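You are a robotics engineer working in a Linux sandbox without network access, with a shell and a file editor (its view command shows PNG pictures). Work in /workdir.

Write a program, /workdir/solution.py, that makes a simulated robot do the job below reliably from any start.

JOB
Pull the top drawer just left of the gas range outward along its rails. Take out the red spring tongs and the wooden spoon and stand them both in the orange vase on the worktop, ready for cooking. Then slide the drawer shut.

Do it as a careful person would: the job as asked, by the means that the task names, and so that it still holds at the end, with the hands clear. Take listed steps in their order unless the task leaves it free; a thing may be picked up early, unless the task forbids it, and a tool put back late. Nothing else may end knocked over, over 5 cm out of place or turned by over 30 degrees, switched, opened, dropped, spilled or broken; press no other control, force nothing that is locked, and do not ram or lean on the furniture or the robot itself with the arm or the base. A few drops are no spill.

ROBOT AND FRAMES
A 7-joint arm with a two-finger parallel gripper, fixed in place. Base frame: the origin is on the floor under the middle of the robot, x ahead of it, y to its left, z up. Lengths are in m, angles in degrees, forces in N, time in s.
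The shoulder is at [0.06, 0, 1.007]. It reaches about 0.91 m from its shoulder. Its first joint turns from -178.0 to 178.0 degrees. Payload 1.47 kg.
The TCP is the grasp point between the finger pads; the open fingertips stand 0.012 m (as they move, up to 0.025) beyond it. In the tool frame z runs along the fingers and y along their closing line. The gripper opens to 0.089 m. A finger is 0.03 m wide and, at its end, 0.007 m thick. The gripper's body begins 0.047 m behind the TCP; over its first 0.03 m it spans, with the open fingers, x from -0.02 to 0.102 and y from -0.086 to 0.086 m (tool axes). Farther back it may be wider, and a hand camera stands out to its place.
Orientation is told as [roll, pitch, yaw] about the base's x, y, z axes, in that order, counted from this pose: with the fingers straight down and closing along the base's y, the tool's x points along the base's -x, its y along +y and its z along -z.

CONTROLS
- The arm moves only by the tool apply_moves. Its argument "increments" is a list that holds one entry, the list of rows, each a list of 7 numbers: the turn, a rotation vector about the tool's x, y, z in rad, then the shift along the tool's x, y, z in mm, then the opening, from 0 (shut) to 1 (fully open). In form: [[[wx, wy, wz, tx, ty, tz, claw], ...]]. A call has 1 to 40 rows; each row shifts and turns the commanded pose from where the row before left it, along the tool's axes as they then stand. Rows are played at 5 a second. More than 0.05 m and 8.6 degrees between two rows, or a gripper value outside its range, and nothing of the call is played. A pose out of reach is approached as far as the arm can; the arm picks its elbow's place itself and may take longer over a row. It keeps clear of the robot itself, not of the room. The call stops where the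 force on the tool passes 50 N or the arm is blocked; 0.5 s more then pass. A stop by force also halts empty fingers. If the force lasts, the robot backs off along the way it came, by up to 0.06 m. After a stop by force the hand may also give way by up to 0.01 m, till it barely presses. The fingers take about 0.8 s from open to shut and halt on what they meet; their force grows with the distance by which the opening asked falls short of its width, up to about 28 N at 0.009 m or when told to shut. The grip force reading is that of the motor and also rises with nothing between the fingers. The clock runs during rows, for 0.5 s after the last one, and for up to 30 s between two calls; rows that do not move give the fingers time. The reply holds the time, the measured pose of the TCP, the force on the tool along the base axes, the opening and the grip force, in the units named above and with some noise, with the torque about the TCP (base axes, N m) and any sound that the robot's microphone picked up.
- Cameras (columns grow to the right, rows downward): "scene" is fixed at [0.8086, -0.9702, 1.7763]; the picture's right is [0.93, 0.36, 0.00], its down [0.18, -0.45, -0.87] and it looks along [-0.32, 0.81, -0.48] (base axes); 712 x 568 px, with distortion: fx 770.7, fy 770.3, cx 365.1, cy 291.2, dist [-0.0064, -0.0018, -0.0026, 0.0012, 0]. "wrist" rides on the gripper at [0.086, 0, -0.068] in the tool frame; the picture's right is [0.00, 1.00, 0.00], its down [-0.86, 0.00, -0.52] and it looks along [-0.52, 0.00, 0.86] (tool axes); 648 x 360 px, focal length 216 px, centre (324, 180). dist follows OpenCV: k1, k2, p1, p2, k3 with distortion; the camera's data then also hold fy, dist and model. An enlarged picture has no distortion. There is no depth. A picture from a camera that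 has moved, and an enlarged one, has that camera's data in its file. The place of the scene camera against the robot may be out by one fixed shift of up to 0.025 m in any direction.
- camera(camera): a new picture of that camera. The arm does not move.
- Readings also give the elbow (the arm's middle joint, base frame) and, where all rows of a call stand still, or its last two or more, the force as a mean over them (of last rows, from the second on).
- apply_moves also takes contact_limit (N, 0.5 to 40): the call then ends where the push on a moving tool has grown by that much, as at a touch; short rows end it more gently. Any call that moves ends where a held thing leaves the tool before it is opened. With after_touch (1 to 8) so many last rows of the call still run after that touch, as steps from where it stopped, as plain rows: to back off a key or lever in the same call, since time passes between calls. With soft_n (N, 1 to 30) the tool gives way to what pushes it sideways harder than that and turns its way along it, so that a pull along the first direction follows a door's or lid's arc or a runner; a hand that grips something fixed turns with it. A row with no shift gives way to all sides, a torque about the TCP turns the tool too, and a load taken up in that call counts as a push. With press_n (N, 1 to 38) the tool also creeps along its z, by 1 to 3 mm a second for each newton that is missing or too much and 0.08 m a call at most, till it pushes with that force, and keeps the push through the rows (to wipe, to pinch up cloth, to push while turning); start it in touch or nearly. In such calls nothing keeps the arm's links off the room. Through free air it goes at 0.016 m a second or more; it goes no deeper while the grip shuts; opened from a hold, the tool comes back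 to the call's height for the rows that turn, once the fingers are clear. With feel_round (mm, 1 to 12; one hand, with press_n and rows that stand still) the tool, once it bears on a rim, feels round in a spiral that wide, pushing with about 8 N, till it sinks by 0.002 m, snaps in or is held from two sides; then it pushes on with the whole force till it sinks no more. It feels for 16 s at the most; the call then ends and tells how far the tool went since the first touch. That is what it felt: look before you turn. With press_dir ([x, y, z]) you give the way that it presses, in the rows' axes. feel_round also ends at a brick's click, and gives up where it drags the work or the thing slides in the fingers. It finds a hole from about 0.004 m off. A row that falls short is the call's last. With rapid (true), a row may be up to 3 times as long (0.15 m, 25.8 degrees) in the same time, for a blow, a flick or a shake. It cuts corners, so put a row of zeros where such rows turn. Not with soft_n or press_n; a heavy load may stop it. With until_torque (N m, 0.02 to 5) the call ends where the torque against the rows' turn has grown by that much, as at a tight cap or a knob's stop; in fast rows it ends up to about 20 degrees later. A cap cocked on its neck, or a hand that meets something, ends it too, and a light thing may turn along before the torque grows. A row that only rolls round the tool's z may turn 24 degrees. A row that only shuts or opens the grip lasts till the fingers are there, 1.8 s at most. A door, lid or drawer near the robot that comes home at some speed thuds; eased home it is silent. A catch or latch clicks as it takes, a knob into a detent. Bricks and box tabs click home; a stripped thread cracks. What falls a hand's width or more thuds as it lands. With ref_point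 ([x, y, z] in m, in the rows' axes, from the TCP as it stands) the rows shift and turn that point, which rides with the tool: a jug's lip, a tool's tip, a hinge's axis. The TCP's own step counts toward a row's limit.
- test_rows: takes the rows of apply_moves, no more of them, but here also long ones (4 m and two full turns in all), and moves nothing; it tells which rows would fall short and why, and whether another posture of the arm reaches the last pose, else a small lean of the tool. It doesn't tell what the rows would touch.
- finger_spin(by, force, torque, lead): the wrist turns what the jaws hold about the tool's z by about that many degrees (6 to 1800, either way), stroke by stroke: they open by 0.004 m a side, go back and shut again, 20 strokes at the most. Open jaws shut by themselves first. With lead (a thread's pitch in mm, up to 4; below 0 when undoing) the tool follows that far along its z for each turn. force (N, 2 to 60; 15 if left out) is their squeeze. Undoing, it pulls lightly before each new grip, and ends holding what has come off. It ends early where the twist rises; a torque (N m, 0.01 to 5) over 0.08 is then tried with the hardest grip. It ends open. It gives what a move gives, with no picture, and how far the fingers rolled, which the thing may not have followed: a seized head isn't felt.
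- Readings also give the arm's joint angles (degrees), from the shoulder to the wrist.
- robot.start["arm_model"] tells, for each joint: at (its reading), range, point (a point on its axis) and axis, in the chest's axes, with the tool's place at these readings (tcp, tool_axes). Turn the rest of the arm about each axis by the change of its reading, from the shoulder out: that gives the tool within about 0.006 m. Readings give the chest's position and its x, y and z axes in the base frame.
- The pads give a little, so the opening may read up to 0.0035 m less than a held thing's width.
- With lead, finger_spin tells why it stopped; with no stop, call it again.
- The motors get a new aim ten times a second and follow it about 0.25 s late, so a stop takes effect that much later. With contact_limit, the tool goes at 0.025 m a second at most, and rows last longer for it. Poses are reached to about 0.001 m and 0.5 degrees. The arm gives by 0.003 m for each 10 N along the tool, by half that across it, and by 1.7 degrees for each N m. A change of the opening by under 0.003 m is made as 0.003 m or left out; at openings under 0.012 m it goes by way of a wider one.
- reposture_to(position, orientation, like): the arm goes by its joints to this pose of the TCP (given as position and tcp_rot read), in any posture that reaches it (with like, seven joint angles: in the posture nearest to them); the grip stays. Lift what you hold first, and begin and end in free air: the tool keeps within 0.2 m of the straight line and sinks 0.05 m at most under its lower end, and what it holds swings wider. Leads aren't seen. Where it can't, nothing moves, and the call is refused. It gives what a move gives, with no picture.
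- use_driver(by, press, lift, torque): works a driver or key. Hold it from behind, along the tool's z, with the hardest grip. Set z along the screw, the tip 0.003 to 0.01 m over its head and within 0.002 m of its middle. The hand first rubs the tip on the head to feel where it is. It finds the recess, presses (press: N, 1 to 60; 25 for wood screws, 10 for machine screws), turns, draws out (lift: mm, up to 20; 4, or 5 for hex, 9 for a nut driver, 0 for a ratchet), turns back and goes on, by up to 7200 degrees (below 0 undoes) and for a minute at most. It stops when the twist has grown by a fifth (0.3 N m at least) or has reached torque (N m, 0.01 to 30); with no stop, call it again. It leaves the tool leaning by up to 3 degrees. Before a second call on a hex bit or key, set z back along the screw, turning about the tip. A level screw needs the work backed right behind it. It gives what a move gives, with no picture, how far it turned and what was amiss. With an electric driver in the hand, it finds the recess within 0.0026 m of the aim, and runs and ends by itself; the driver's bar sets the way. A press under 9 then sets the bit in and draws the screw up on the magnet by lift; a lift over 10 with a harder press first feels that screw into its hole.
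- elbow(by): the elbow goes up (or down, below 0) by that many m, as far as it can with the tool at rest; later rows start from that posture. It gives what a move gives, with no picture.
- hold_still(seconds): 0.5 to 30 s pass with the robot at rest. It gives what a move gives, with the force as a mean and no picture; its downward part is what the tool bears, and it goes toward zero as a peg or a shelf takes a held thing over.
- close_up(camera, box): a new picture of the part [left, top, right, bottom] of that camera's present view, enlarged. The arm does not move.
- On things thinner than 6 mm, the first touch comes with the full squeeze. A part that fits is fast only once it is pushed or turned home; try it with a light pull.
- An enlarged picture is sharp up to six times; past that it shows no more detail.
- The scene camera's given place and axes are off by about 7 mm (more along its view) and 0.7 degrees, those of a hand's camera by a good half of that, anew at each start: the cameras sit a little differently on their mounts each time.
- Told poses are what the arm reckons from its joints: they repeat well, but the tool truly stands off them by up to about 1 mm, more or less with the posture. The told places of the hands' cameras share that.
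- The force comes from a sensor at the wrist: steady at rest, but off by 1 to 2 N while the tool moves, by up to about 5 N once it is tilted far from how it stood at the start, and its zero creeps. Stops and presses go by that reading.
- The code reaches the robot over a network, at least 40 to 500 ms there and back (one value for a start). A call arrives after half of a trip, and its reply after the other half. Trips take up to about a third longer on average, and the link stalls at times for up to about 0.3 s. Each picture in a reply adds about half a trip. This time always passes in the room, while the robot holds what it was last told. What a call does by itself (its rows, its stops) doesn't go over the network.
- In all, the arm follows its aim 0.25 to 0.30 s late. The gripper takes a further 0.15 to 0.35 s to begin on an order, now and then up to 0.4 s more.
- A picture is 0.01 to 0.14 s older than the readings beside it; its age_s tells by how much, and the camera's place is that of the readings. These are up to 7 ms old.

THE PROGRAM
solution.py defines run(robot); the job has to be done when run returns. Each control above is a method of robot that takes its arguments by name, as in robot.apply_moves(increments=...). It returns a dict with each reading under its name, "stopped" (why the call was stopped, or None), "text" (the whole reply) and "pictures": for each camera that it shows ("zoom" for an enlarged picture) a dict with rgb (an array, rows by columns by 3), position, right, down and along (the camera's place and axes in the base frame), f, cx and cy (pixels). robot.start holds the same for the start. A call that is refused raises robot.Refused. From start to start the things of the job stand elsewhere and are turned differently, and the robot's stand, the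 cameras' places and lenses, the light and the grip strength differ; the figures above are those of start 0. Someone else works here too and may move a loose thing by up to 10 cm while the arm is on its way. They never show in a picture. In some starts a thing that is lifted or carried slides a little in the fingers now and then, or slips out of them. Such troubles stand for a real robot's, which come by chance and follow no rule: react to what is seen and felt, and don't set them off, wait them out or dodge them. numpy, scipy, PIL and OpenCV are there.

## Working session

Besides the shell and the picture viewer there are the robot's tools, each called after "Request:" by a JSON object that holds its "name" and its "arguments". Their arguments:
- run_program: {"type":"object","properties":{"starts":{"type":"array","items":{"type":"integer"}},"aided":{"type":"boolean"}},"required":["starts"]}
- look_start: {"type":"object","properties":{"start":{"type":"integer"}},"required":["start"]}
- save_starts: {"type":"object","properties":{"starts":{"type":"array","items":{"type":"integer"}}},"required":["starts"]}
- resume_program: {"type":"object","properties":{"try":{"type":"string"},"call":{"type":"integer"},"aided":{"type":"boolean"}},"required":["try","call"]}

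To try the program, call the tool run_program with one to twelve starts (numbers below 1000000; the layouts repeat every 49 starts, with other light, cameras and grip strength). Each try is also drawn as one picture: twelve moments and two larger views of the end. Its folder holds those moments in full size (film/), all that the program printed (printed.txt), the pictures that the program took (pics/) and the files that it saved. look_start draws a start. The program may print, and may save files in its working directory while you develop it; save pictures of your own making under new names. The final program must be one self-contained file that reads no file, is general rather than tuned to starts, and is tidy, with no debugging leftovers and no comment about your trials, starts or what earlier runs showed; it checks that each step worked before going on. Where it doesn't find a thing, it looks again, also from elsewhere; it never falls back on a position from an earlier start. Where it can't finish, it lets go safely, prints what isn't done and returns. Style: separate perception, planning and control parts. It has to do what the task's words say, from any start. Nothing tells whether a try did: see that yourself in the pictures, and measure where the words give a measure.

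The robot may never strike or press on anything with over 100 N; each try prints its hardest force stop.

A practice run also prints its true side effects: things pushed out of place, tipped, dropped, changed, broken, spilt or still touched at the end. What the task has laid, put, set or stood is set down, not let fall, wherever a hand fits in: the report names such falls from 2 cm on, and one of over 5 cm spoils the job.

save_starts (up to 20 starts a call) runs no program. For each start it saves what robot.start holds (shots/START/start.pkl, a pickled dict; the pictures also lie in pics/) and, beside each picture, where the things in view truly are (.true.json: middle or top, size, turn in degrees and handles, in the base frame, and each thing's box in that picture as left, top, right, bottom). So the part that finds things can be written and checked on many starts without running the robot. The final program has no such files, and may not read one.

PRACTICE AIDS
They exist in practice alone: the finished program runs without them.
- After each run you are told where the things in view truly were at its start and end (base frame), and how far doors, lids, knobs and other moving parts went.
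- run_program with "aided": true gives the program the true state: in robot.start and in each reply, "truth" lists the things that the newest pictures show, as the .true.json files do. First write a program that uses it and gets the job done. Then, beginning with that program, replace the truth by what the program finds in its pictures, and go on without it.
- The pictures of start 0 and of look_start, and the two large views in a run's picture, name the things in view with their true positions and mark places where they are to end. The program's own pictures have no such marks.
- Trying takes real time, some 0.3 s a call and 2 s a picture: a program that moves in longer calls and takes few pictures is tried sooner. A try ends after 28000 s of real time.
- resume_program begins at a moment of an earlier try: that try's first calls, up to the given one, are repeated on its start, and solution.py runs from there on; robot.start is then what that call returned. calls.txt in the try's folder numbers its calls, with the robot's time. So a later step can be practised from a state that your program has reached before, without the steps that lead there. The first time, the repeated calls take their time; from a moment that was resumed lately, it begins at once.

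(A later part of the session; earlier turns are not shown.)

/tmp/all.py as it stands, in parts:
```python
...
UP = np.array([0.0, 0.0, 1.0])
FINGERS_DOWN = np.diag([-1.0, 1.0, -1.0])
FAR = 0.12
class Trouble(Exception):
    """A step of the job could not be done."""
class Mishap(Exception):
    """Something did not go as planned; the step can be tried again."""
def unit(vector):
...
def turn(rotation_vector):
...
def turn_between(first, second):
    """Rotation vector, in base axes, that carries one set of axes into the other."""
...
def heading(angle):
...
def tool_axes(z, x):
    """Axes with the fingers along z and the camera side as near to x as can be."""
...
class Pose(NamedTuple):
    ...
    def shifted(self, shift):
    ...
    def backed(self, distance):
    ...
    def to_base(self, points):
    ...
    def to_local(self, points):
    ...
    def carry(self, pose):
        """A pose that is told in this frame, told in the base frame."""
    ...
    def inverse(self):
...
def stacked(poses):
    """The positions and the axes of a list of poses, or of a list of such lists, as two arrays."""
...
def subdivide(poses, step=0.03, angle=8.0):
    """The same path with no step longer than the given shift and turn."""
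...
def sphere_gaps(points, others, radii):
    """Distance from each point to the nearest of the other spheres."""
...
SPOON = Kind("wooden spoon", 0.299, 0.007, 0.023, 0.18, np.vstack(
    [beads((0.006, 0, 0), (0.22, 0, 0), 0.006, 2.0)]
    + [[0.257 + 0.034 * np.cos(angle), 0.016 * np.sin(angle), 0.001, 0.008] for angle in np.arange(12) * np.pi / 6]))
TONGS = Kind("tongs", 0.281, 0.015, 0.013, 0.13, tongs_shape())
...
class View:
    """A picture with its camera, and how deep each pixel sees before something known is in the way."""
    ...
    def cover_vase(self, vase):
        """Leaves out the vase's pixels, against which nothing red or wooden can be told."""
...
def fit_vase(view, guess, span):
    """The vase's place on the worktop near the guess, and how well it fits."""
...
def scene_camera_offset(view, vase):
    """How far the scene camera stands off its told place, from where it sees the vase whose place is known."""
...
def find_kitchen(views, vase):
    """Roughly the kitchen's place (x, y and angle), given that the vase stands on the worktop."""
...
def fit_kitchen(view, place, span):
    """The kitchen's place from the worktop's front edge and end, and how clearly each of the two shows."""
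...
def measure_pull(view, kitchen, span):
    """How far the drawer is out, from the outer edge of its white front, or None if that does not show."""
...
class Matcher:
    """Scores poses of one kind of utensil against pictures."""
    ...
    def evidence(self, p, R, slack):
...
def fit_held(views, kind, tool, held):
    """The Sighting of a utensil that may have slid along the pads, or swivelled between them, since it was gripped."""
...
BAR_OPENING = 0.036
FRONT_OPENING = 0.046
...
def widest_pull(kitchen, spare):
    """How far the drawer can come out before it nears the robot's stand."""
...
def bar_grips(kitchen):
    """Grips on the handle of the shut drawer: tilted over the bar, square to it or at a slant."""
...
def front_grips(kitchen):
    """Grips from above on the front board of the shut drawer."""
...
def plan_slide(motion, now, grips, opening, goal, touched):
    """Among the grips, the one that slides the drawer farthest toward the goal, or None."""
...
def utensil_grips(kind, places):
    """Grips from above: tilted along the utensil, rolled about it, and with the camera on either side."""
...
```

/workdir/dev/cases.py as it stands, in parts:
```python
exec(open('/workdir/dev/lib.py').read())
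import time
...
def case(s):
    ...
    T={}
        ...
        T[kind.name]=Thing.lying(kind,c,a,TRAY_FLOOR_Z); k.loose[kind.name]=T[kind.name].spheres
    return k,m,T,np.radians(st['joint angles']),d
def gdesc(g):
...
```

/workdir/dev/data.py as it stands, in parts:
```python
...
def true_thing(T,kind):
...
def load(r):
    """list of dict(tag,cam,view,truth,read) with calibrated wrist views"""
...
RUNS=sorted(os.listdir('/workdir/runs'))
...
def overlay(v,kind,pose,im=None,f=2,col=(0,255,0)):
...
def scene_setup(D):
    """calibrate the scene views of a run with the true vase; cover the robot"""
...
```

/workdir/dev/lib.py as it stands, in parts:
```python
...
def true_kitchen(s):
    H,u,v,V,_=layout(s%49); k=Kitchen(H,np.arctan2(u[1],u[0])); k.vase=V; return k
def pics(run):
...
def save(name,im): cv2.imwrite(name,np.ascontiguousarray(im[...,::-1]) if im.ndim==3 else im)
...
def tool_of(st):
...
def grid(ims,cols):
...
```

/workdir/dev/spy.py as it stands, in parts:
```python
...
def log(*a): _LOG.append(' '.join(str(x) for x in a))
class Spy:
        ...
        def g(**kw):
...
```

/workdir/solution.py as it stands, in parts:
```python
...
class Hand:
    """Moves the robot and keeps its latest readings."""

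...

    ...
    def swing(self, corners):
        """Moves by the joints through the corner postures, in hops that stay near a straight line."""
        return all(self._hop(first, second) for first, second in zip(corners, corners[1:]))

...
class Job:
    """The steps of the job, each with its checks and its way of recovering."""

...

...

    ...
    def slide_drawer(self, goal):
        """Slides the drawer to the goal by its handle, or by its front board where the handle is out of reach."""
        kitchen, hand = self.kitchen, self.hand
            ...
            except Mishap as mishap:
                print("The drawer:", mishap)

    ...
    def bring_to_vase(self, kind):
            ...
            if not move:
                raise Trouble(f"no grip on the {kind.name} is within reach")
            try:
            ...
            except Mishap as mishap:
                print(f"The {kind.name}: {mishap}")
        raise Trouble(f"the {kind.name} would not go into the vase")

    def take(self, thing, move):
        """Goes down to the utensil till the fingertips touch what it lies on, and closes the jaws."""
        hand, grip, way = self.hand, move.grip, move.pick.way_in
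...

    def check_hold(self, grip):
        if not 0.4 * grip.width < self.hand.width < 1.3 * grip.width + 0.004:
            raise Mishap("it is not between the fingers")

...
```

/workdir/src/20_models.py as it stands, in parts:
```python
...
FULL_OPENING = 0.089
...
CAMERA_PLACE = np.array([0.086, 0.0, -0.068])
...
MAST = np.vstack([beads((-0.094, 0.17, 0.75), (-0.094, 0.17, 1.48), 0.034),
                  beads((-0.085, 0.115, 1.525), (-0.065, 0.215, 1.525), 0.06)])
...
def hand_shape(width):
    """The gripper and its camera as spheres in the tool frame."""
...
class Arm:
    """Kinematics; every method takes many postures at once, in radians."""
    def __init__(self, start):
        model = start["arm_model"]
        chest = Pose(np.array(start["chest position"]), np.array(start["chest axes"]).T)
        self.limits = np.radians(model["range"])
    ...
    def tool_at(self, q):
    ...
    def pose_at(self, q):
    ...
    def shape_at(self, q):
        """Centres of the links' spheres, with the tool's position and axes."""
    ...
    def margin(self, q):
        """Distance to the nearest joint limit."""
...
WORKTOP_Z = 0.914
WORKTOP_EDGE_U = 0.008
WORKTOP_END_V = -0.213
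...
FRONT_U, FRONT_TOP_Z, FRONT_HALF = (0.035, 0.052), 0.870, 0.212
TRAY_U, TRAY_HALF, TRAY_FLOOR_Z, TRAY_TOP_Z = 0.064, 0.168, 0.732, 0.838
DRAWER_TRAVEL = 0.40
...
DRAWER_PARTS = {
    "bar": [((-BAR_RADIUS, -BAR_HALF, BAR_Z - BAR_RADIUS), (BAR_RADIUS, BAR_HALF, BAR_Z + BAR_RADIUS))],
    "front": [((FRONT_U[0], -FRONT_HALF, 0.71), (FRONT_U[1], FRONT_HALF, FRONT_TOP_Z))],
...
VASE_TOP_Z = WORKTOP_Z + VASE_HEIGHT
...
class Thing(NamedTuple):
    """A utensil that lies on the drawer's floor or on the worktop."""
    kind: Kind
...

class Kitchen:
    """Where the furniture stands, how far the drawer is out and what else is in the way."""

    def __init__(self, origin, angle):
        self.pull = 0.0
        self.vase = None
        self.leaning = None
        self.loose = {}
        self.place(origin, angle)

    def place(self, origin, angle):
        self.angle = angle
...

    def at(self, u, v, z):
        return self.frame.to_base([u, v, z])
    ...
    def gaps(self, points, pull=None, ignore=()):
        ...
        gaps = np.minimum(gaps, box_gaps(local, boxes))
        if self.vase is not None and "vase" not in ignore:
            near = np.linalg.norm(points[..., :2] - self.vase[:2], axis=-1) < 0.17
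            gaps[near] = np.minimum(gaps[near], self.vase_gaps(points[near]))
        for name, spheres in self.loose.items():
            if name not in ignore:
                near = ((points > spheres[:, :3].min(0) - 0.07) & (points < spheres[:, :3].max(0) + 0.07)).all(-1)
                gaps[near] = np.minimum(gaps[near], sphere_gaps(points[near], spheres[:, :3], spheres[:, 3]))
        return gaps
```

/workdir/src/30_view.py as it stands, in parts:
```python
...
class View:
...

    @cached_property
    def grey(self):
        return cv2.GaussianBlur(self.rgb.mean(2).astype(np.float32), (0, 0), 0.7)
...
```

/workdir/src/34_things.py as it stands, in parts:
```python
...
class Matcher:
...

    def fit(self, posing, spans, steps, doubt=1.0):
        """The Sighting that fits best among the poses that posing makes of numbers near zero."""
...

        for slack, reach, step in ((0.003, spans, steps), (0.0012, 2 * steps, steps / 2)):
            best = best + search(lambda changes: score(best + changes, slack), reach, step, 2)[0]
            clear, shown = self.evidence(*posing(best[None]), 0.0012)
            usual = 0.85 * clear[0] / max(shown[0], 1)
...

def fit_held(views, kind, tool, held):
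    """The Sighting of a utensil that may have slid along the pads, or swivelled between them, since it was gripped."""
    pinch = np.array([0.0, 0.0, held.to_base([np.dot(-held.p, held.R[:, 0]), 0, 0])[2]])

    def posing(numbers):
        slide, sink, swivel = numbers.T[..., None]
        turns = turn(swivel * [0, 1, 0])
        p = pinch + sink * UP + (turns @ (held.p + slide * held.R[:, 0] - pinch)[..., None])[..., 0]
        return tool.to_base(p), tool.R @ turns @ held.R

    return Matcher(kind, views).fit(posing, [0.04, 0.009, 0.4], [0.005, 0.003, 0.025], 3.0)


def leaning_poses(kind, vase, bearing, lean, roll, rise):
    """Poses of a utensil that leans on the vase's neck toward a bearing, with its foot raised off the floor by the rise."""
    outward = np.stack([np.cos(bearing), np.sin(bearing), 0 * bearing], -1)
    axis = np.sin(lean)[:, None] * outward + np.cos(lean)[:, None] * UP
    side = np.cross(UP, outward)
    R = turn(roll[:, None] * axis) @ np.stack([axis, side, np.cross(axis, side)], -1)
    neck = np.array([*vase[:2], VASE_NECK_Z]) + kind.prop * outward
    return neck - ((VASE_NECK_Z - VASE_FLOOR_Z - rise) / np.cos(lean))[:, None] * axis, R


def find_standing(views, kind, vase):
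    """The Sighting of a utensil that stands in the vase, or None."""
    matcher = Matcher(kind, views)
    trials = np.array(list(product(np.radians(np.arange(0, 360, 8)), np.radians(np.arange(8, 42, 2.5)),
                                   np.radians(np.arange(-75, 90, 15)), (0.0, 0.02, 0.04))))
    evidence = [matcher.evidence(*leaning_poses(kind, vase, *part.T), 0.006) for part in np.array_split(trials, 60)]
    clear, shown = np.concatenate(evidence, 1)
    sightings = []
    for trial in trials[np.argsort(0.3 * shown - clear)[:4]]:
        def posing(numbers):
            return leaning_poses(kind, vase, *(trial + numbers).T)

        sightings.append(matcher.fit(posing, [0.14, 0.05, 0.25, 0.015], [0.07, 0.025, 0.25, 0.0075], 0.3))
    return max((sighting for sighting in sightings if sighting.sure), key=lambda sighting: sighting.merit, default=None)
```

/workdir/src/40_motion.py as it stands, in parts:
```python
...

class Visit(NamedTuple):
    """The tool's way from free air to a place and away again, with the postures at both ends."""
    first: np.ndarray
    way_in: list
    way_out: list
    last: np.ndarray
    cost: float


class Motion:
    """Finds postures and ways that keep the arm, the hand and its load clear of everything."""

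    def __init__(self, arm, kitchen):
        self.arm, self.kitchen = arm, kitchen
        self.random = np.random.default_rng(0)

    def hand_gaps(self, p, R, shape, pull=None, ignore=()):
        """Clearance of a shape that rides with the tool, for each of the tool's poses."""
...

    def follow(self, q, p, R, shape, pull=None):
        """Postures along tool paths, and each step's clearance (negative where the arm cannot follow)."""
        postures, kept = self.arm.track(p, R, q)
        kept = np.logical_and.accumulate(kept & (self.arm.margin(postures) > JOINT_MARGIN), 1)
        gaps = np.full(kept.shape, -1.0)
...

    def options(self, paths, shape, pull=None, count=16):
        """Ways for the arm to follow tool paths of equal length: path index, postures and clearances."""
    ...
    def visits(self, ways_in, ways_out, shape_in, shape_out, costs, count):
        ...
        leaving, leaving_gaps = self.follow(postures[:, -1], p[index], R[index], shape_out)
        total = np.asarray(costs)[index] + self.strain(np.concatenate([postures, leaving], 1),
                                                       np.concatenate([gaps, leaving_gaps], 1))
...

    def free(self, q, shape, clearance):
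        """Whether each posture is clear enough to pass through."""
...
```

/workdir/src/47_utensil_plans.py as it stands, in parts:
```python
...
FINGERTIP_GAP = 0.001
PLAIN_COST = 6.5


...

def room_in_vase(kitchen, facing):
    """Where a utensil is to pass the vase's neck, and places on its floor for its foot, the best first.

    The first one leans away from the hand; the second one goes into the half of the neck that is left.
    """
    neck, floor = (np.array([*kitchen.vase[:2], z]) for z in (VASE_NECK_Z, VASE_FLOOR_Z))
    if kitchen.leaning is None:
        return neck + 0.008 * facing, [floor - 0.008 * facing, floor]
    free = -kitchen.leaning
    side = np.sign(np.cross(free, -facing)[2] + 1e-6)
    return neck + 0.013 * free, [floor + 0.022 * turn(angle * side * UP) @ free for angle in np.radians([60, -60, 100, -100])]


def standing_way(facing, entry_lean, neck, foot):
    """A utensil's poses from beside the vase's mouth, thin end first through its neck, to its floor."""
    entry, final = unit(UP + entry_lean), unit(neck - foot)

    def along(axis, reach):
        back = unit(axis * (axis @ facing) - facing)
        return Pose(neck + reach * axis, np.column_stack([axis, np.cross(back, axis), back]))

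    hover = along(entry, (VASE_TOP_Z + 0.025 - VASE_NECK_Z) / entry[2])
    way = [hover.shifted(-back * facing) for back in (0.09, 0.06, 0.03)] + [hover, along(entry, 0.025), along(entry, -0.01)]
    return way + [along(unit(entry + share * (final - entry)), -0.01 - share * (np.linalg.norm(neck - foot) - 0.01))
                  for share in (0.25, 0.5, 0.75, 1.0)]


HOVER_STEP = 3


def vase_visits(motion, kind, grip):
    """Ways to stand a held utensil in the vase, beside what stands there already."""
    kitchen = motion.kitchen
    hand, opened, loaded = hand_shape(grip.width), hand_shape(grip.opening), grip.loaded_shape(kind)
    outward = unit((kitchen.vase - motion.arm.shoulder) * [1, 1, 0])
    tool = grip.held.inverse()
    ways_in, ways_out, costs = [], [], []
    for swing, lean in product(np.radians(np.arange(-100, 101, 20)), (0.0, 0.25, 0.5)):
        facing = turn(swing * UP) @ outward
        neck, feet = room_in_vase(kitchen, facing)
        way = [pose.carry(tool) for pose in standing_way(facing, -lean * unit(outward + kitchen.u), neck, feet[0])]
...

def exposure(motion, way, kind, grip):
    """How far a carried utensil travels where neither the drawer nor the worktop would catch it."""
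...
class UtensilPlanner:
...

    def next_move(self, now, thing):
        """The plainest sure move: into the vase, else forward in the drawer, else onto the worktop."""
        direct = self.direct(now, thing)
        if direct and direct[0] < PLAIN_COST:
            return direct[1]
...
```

View /tmp/v/a.png

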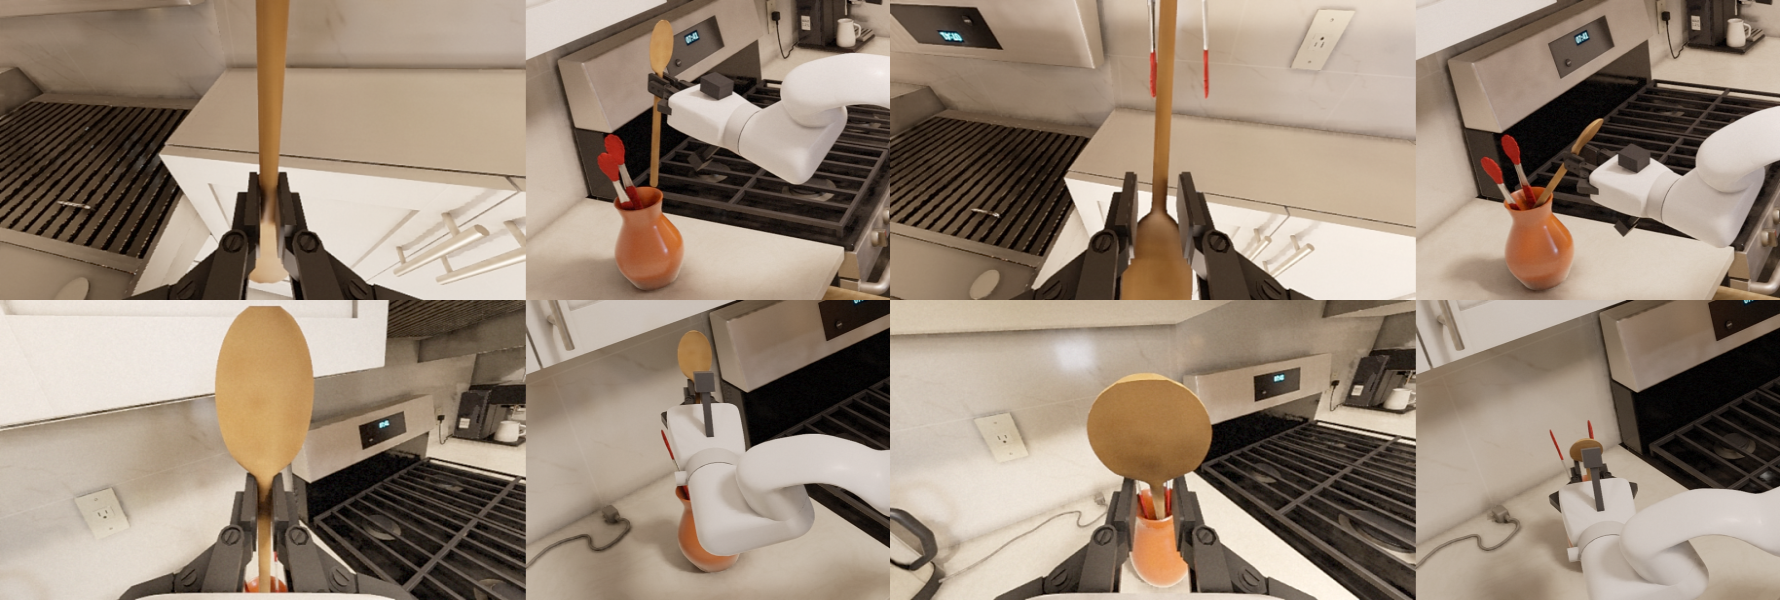

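```bash
cd /workdir
cat > /tmp/held.py <<'E'
exec(open('/workdir/dev/data.py').read())
C=[]
for r in [r for r in RUNS if r[:3]=='013']:
    D=load(r); vase,off=scene_setup(D); log=pickle.load(open(f'/workdir/runs/{r}/log.pkl','rb'))
    for i,d in enumerate(D):
        if d['tag']=='hover' and d['wrist']:
            z=D[i+1]; v=d['view']; kind=TONGS if v.width<.008 else SPOON
            a=[x for x in D[:i] if x['tag']=='aim'][-1]; th=true_thing(a['truth'],kind)
            n=[n for n in range(a['n'],d['n']) if log[n][2].get('grip_width',1)<.014][0]; held=tool_of(log[n][2]).inverse().carry(th.pose)
            t=z['truth'][kind.name]
            hl=th.pose.to_local(a['truth'][kind.name]['handles'][0]); cl=th.pose.to_local(a['truth'][kind.name]['centre'])
            st=[x for x in D[i:] if x['tag']=='stood'][:2]
            for x in [d,z]+st: x['view'].cover_vase(vase)
            C.append(dict(s=d['s'],kind=kind.name,w=d['view'].__dict__,z=z['view'].__dict__,held=tuple(held),hl=hl,cl=cl,t=t,vase=vase,stood=[x['view'].__dict__ for x in st],tst=st[-1]['truth'][kind.name]))
def plain(x):
    if isinstance(x,dict): return {k:plain(v) for k,v in x.items()}
    if isinstance(x,Pose): return ('POSE',x.p,x.R)
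    if isinstance(x,list): return [plain(v) for v in x]
    return x
pickle.dump(plain(C),open('/tmp/held.pkl','wb'))
E
cat > /tmp/heldlib.py <<'E'
exec(open('/workdir/dev/data.py').read())
def mk(d):
    v=View.__new__(View); v.__dict__.update({k:(Pose(*x[1:]) if isinstance(x,tuple) and isinstance(x[0],str) else x) for k,x in d.items() if k not in('grey','logs','warmth','orange')}); return v
C=pickle.load(open('/tmp/held.pkl','rb'))
for c in C:
    c['w']=mk(c['w']); c['z']=mk(c['z']); c['stood']=[mk(x) for x in c['stood']]; c['held']=Pose(*c['held']); c['kind']=TONGS if c['kind']=='tongs' else SPOON
def foot_err(c,pose):
    eh=pose.to_base(c['hl'])-c['t']['handles'][0]; ec=pose.to_base(c['cl'])-c['t']['centre']; w=c['hl'][0]/(c['hl'][0]-c['cl'][0]); return (c['w'].tool.R.T@(eh*(1-w)+ec*w)*1000).round().astype(int)
E
cat > /tmp/t12.py <<'E'
exec(open('/tmp/heldlib.py').read())
ims=[]
for c in C:
    if c['kind'] is TONGS and c['s'] in (14,6,2,41):
        p=c['w'].tool.carry(c['held']); print(c['s'],foot_err(c,p),c['hl'].round(3),c['cl'].round(3))
        ims+= [cv2.resize(overlay(c['w'],TONGS,p,None,2)[:,250:-250],(440,400),interpolation=cv2.INTER_AREA), cv2.resize(overlay(c['z'],TONGS,p,None,1),(480,400),interpolation=cv2.INTER_AREA)]
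save('/tmp/v/a.png',grid(ims,4))
E
export OMP_NUM_THREADS=1; python /tmp/held.py && python /tmp/t12.py
```

```text
14 [-14   5 -18] [ 0.117 -0.002  0.   ] [0.15  0.013 0.   ]
2 [ 3  4 26] [ 0.118 -0.002  0.   ] [0.15  0.012 0.001]
41 [-4  0  0] [ 0.118 -0.003  0.   ] [0.15  0.012 0.   ]
6 [-2 -4  3] [ 0.117 -0.002  0.   ] [0.15  0.012 0.001]
```

View /tmp/v/a.png

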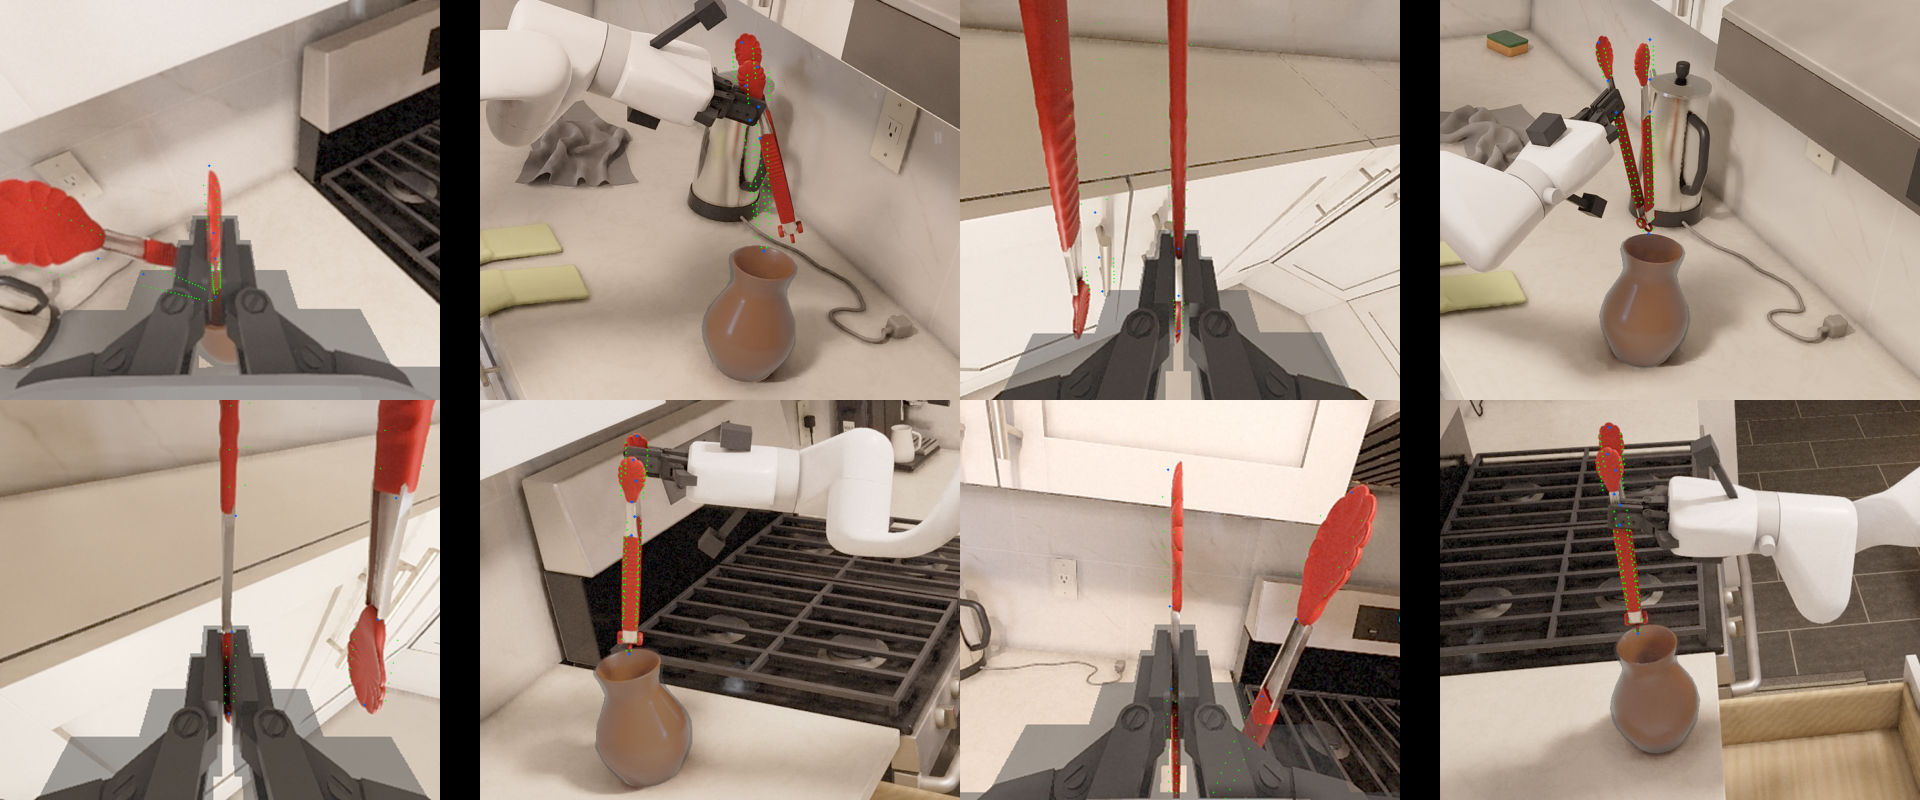

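```bash
cd /workdir && cat >> /tmp/heldlib.py <<'E'
G={k.name:utensil_grips(k,(0.19,0.2) if k is SPOON else (0.195,0.215,0.25)) for k in (SPOON,TONGS)}
for c in C:
    t=c['held'].inverse()
    c['grip']=min(G[c['kind'].name],key=lambda g:np.linalg.norm(g.tool.p-t.p)+.1*np.linalg.norm(g.tool.R-t.R))
E
cat > /tmp/t12.py <<'E'
exec(open('/tmp/heldlib.py').read())
ims=[]
for c in C:
    if c['kind'] is TONGS:
        v=c['w']; t0=time.time(); s=fit_held([v,c['z']],TONGS,v.tool,c['grip'].held); p0=v.tool.carry(c['grip'].held)
        ev=[Matcher(TONGS,[x]).evidence(s.pose.p[None],s.pose.R[None],.003)[:,0].round() for x in (v,c['z'])]
        print(c['s'],(v.tool.R.T@(s.pose.p-p0.p)*1000).round(),ev,'%.1fs'%(time.time()-t0))
        ims+= [cv2.resize(overlay(v,TONGS,s.pose,None,2)[:,250:-250],(300,290),interpolation=cv2.INTER_AREA), cv2.resize(overlay(c['z'],TONGS,s.pose,None,1),(330,290),interpolation=cv2.INTER_AREA)]
save('/tmp/v/a.png',grid(ims,6))
E
export OMP_NUM_THREADS=1; python /tmp/t12.py
```

```text
14 [28. -1. 30.] [array([ 6., 11.]), array([58., 70.])] 0.4s
2 [-0.  0.  0.] [array([15., 32.]), array([53., 58.])] 0.3s
20 [-2. -0. -1.] [array([25., 28.]), array([29., 31.])] 0.3s
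25 [-1. -0. 11.] [array([27., 35.]), array([52., 60.])] 0.3s
26 [ 2. -0. 34.] [array([38., 39.]), array([15., 28.])] 0.3s
34 [ 1. -0. -1.] [array([31., 31.]), array([39., 50.])] 0.3s
41 [ 2. -0. -6.] [array([18., 21.]), array([34., 75.])] 0.3s
5 [ 3.  0. 24.] [array([13., 36.]), array([61., 68.])] 0.3s
6 [2. 0. 6.] [array([29., 37.]), array([28., 60.])] 0.3s
7 [-3. -0. -7.] [array([25., 29.]), array([36., 57.])] 0.3s
```

View /tmp/v/a.png

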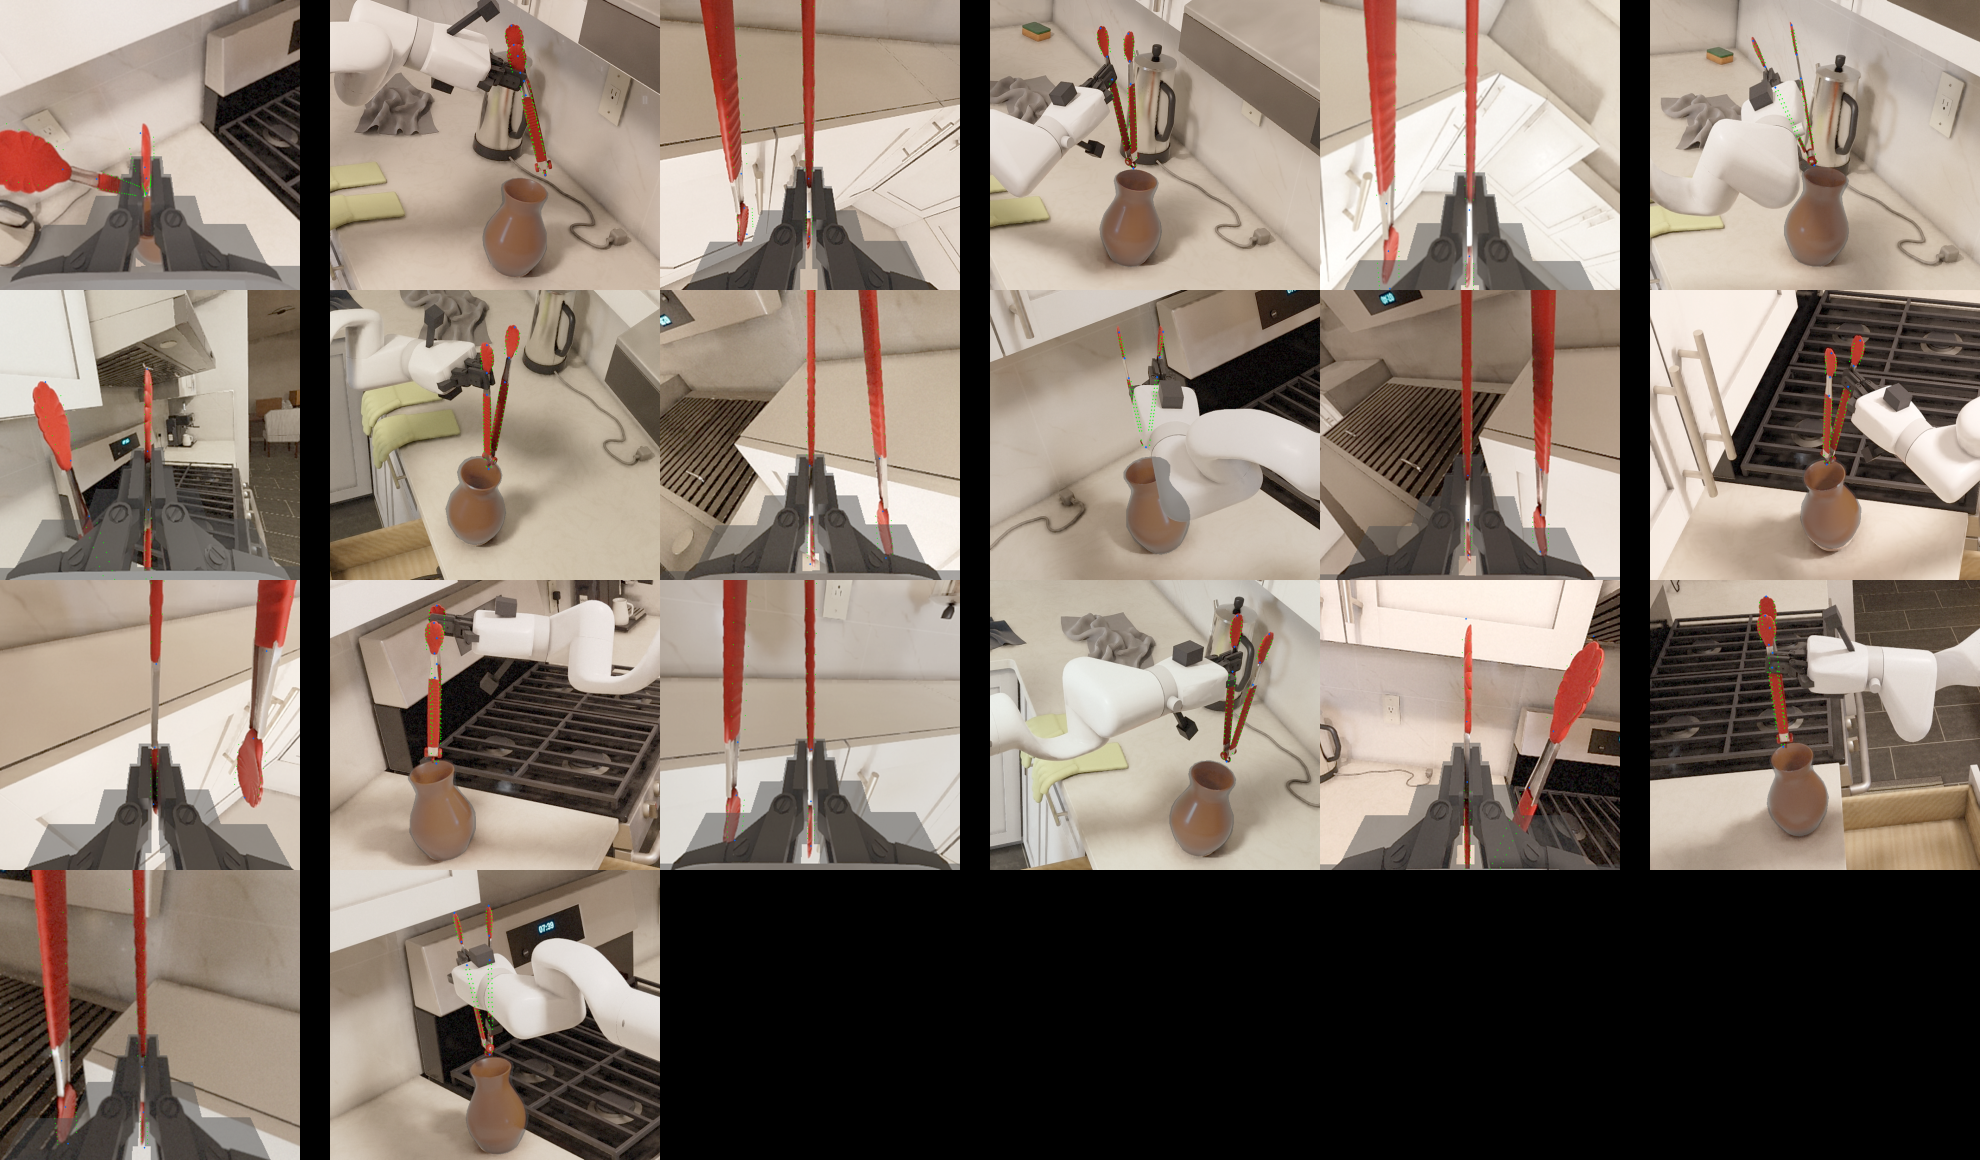

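```bash
cd /workdir && cp -r src /tmp/src_ctx3 && python - <<'E'
import re
def sub(f,a,b,n=1):
    s=open(f).read(); assert s.count(a)>=1,(f,a[:50]); open(f,'w').write(s.replace(a,b) if n==0 else s.replace(a,b,n))
def cut(f,a,b,new):
    s=open(f).read(); i=s.index(a); j=s.index(b,i) if b else len(s); open(f,'w').write(s[:i]+new+s[j:])

open('src/00_head.py','w').write('''"""Opens the drawer left of the range, stands the tongs and the wooden spoon in the vase, and shuts the drawer.

The file goes from geometry and models through perception and planning to control.
"""

import warnings
from functools import cached_property, lru_cache
from itertools import islice, product
from typing import NamedTuple

import cv2
import numpy as np
from scipy import ndimage
from scipy.spatial.transform import Rotation


''')

# ---- models
f='src/20_models.py'
cut(f,'class Kitchen:','    def place(self','''class Kitchen:
    """Where the furniture stands, how far the drawer is out and what else is in the way."""

    def __init__(self, place, vase, doubt=0.0):
        self.vase, self.doubt = vase, doubt
        self.pull = 0.0
        self.lying, self.standing = {}, {}
        self.snags = np.zeros((0, 4))
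        self.move_to(place)

''')
cut(f,'    def place(self, origin','    def at(self','''    def move_to(self, place):
        """Sets the place of the furniture: x, y and angle."""
        self.place, self.angle = np.array(place), place[2]
        self.u, self.v = heading(self.angle), heading(self.angle + np.pi / 2)
        self.frame = Pose(np.array([place[0], place[1], 0.0]), np.column_stack([self.u, self.v, UP]))

    def move_vase(self, vase):
        """Sets the vase's place and takes along what stands in it."""
        shift, self.vase = vase - self.vase, vase
        self.standing = {name: Thing(thing.kind, thing.pose.shifted(shift)) for name, thing in self.standing.items()}
        self.snags = self.snags + [*shift, 0]

''')
sub(f,'if self.vase is not None and "vase" not in ignore:','if "vase" not in ignore:')
sub(f,'''        for name, spheres in self.loose.items():
            if name not in ignore:
''','''        for name, thing in {**self.lying, **self.standing}.items():
            if name not in ignore:
                spheres = thing.spheres
''')
sub(f,'''spheres[:, :3], spheres[:, 3]))
        return gaps
''','''spheres[:, :3], spheres[:, 3]))
        return gaps - self.doubt * (gaps < FAR)
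''')
sub(f,'"""A utensil that lies on the drawer\'s floor or on the worktop."""','"""A utensil at its place; level and support are those of one that lies."""')

# ---- views
f='src/30_view.py'
sub(f,'''    @cached_property
    def grey''','''    def cover_kitchen(self, kitchen):
        self.cover_boxes(kitchen.frame, [((WORKTOP_EDGE_U, WORKTOP_END_V, FRONT_TOP_Z), (0.7, 1.5, WORKTOP_Z))])
        self.cover_boxes(kitchen.frame.shifted(-kitchen.pull * kitchen.u), DRAWER_PARTS["front"] + DRAWER_PARTS["walls"])
        self.cover_vase(kitchen.vase)
        if TONGS.name in kitchen.standing:
            self.cover_tongs(kitchen.standing[TONGS.name].pose)

    @cached_property
    def grey''')

f='src/34_things.py'
cut(f,'def fit_held',None,'''def fit_held(views, kind, tool, held):
    """The Sighting of a utensil that may have slid along the pads, or swivelled between them, since it was gripped."""
    pinch = np.array([0.0, 0.0, held.to_base([np.dot(-held.p, held.R[:, 0]), 0, 0])[2]])

    def posing(numbers):
        slide, sink, swivel = numbers.T[..., None]
        turns = turn(swivel * [0, 1, 0])
        p = pinch + sink * UP + (turns @ (held.p + slide * held.R[:, 0] - pinch)[..., None])[..., 0]
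        return tool.to_base(p), tool.R @ turns @ held.R

    return Matcher(kind, views).fit(posing, [0.06, 0.009, 0.5], [0.005, 0.003, 0.025], 4.0)


def disc(radius, step):
    """Points of a square grid that lie within the radius."""
    cells = np.arange(-radius // step, radius // step + 2) * step
    return [(x, y) for x, y in product(cells, cells) if np.hypot(x, y) <= radius]


def standing_poses(vase, numbers):
    """Poses of a utensil in the vase, from its offsets at the neck and at the foot, its foot's rise and its roll."""
    neck = np.column_stack([vase[:2] + numbers[:, :2], np.full(len(numbers), VASE_NECK_Z)])
    foot = np.column_stack([vase[:2] + numbers[:, 2:4], VASE_FLOOR_Z + numbers[:, 4]])
    axis = unit(neck - foot)
    side = unit(np.cross(axis, [1, 0, 0]))
    return foot, turn(numbers[:, 5:] * axis) @ np.stack([axis, side, np.cross(axis, side)], -1)


def find_standing(views, kind, vase):
    """The Sighting of a utensil that stands in the vase, or None."""
    matcher = Matcher(kind, views)
    rolls = np.radians(np.arange(0, 180, 30 if kind is SPOON else 12))
    trials = np.array([(*neck, *foot, rise, roll) for neck, foot, rise, roll
                       in product(disc(kind.prop + 0.003, 0.006), disc(0.033, 0.009), (0.0, 0.025), rolls)])
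    clear, shown = np.concatenate([matcher.evidence(*standing_poses(vase, part), 0.006)
                                   for part in np.array_split(trials, len(trials) // 400)], 1)
    steps = np.array([0.003, 0.003, 0.005, 0.005, 0.008, 0.1])
    sightings = [matcher.fit(lambda numbers: standing_poses(vase, trial + numbers), steps, steps, 0.1, 1)
                 for trial in trials[np.argsort(0.3 * shown - clear)[:4]]]
    return max((sighting for sighting in sightings if sighting.sure), key=lambda sighting: sighting.merit, default=None)


def find_each(kinds, views, find):
    """The utensils, by name, that the function finds; the tongs' pixels are left out for those after them."""
    things = {}
    for kind in kinds:
        sighting = find(views, kind)
        if sighting:
            things[kind.name] = Thing(kind, sighting.pose)
            for view in views if kind is TONGS else ():
                view.cover_tongs(sighting.pose)
    return things


''')
sub(f,'def fit(self, posing, spans, steps, doubt=1.0):','def fit(self, posing, spans, steps, doubt=1.0, reach=2):')
sub(f,'''        for slack, reach, step in ((0.003, spans, steps), (0.0012, 2 * steps, steps / 2)):
            best = best + search(lambda changes: score(best + changes, slack), reach, step, 2)[0]
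''','''        for slack, span, step in ((0.003, spans, steps), (0.0012, reach ** 2 * steps / 2, steps / 2)):
            best = best + search(lambda changes: score(best + changes, slack), span, step, 2)[0]
''')

# ---- motion
f='src/40_motion.py'
cut(f,'class Visit','class Motion','''class Visit(NamedTuple):
    """The tool's way from free air to a place and away again, with the arm's postures along both."""
    postures: np.ndarray
    way_in: list
    way_out: list
    cost: float

    @property
    def first(self):
        return self.postures[0]

    @property
    def last(self):
        return self.postures[-1]


''')
sub(f,'''    def __init__(self, arm, kitchen):
        self.arm, self.kitchen = arm, kitchen
''','''    def __init__(self, arm, kitchen, scene_camera):
        self.arm, self.kitchen, self.scene_camera = arm, kitchen, scene_camera
''')
sub(f,'def follow(self, q, p, R, shape, pull=None):','def follow(self, q, p, R, shape, pull=None, margin=JOINT_MARGIN):')
sub(f,'(self.arm.margin(postures) > JOINT_MARGIN), 1)','(self.arm.margin(postures) > margin), 1)')
sub(f,'''    def options(self''','''    def can_follow(self, q, path, shape):
        """Whether the arm, from the posture that it truly has, can take the tool along the path."""
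        p, R = stacked([subdivide([self.arm.pose_at(q), *path])])
        return self.follow(q[None], p, R, shape, margin=JOINT_MARGIN / 4)[1].min() > ARM_CLEARANCE / 3

    def hidden_share(self, q, shape, points):
        """For each posture, how many of the points the robot hides from the scene camera."""
        centres, p, R = self.arm.shape_at(q)
        centres = np.concatenate([centres, shape[:, :3] @ R.transpose(0, 2, 1) + p[:, None]], 1) - self.scene_camera
        radii, rays = np.concatenate([self.arm.radii, shape[:, 3]]), points - self.scene_camera
        along = centres @ unit(rays).T
        blocked = (centres ** 2).sum(-1, keepdims=True) - along ** 2 < radii[:, None] ** 2
        return (blocked & (along < np.linalg.norm(rays, axis=1))).any(1).mean(-1)

    def options(self''')
cut(f,'        total = np.asarray(costs)','    def free','''        postures = np.concatenate([postures, leaving], 1)
        total = np.asarray(costs)[index] + self.strain(postures, np.concatenate([gaps, leaving_gaps], 1))
        return [Visit(postures[k], ways_in[index[k]], ways_out[index[k]], total[k])
                for k in np.argsort(total) if leaving_gaps[k].min() > ARM_CLEARANCE]

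''')

f='src/47_utensil_plans.py'
cut(f,'def room_in_vase','def exposure','''def room_in_vase(kitchen, facing):
    """Where a utensil is to pass the vase's neck, where its foot passes the belly and where that is to stand.

    It is to lean away from the hand, and to keep clear of what is in the vase already.
    """
    neck, belly, floor = (np.array([*kitchen.vase[:2], z]) for z in (VASE_NECK_Z, VASE_FLOOR_Z + 0.04, VASE_FLOOR_Z))
    if not kitchen.standing:
        return neck + 0.008 * facing, belly - 0.003 * facing, floor - 0.008 * facing
    others = np.vstack([kitchen.snags] + [thing.spheres for thing in kitchen.standing.values()])
    bearings = [heading(angle) for angle in np.arange(16) * np.pi / 8]
    passing, standing = np.array(list(product(bearings, bearings))).transpose(1, 0, 2)
    necks, bellies, feet = neck + 0.014 * passing, belly + 0.034 * standing, floor + 0.027 * standing
    reaches = np.arange(0, 0.19, 0.01)[:, None, None]
    lines = np.concatenate([tips + reaches * unit(necks - tips) for tips in (bellies, feet)])
    gaps = sphere_gaps(lines, others[:, :3], others[:, 3]).min(0)
    lean = necks - feet
    best = np.argmax(np.minimum(gaps, 0.022) + 0.25 * np.minimum(lean @ facing, 0.01)
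                     - 0.1 * np.linalg.norm(lean[:, :2], axis=1))
    return necks[best], bellies[best], feet[best]


def standing_way(facing, entry_lean, neck, belly, foot):
    """A utensil's poses from beside the vase's mouth, thin end first through its neck, to its floor."""
    entry, inner = unit(UP + entry_lean), unit(neck - belly)

    def along(axis, reach):
        back = unit(axis * (axis @ facing) - facing)
        return Pose(neck + reach * axis, np.column_stack([axis, np.cross(back, axis), back]))

    hover = along(entry, (VASE_TOP_Z + 0.025 - VASE_NECK_Z) / entry[2])
    way = [hover.shifted(-back * facing) for back in (0.09, 0.06, 0.03)] + [hover, along(entry, 0.025), along(entry, -0.01)]
    way += [along(unit(entry + share * (inner - entry)), -0.01 - share * (np.linalg.norm(neck - belly) - 0.01))
            for share in (1 / 3, 2 / 3, 1)]
    return way + [along(unit(neck - foot), -np.linalg.norm(neck - foot))]


def release_opening(kind, grip):
    """How wide the fingers let go in the vase: wide enough for the spoon's bowl not to catch on them."""
    return 0.06 if kind is SPOON else grip.opening


def vase_visits(motion, kind, grip):
    """Ways to stand a held utensil in the vase, beside what stands there already and in the scene camera's sight."""
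    kitchen = motion.kitchen
    hand, opened, loaded = hand_shape(grip.width), hand_shape(release_opening(kind, grip)), grip.loaded_shape(kind)
    outward = unit((kitchen.vase - motion.arm.shoulder) * [1, 1, 0])
    tool = grip.held.inverse()
    ways_in, ways_out, costs = [], [], []
    for swing in np.radians(np.arange(-100, 101, 20)):
        facing = turn(swing * UP) @ outward
        room = room_in_vase(kitchen, facing)
        for lean in (0.0, 0.25, 0.5):
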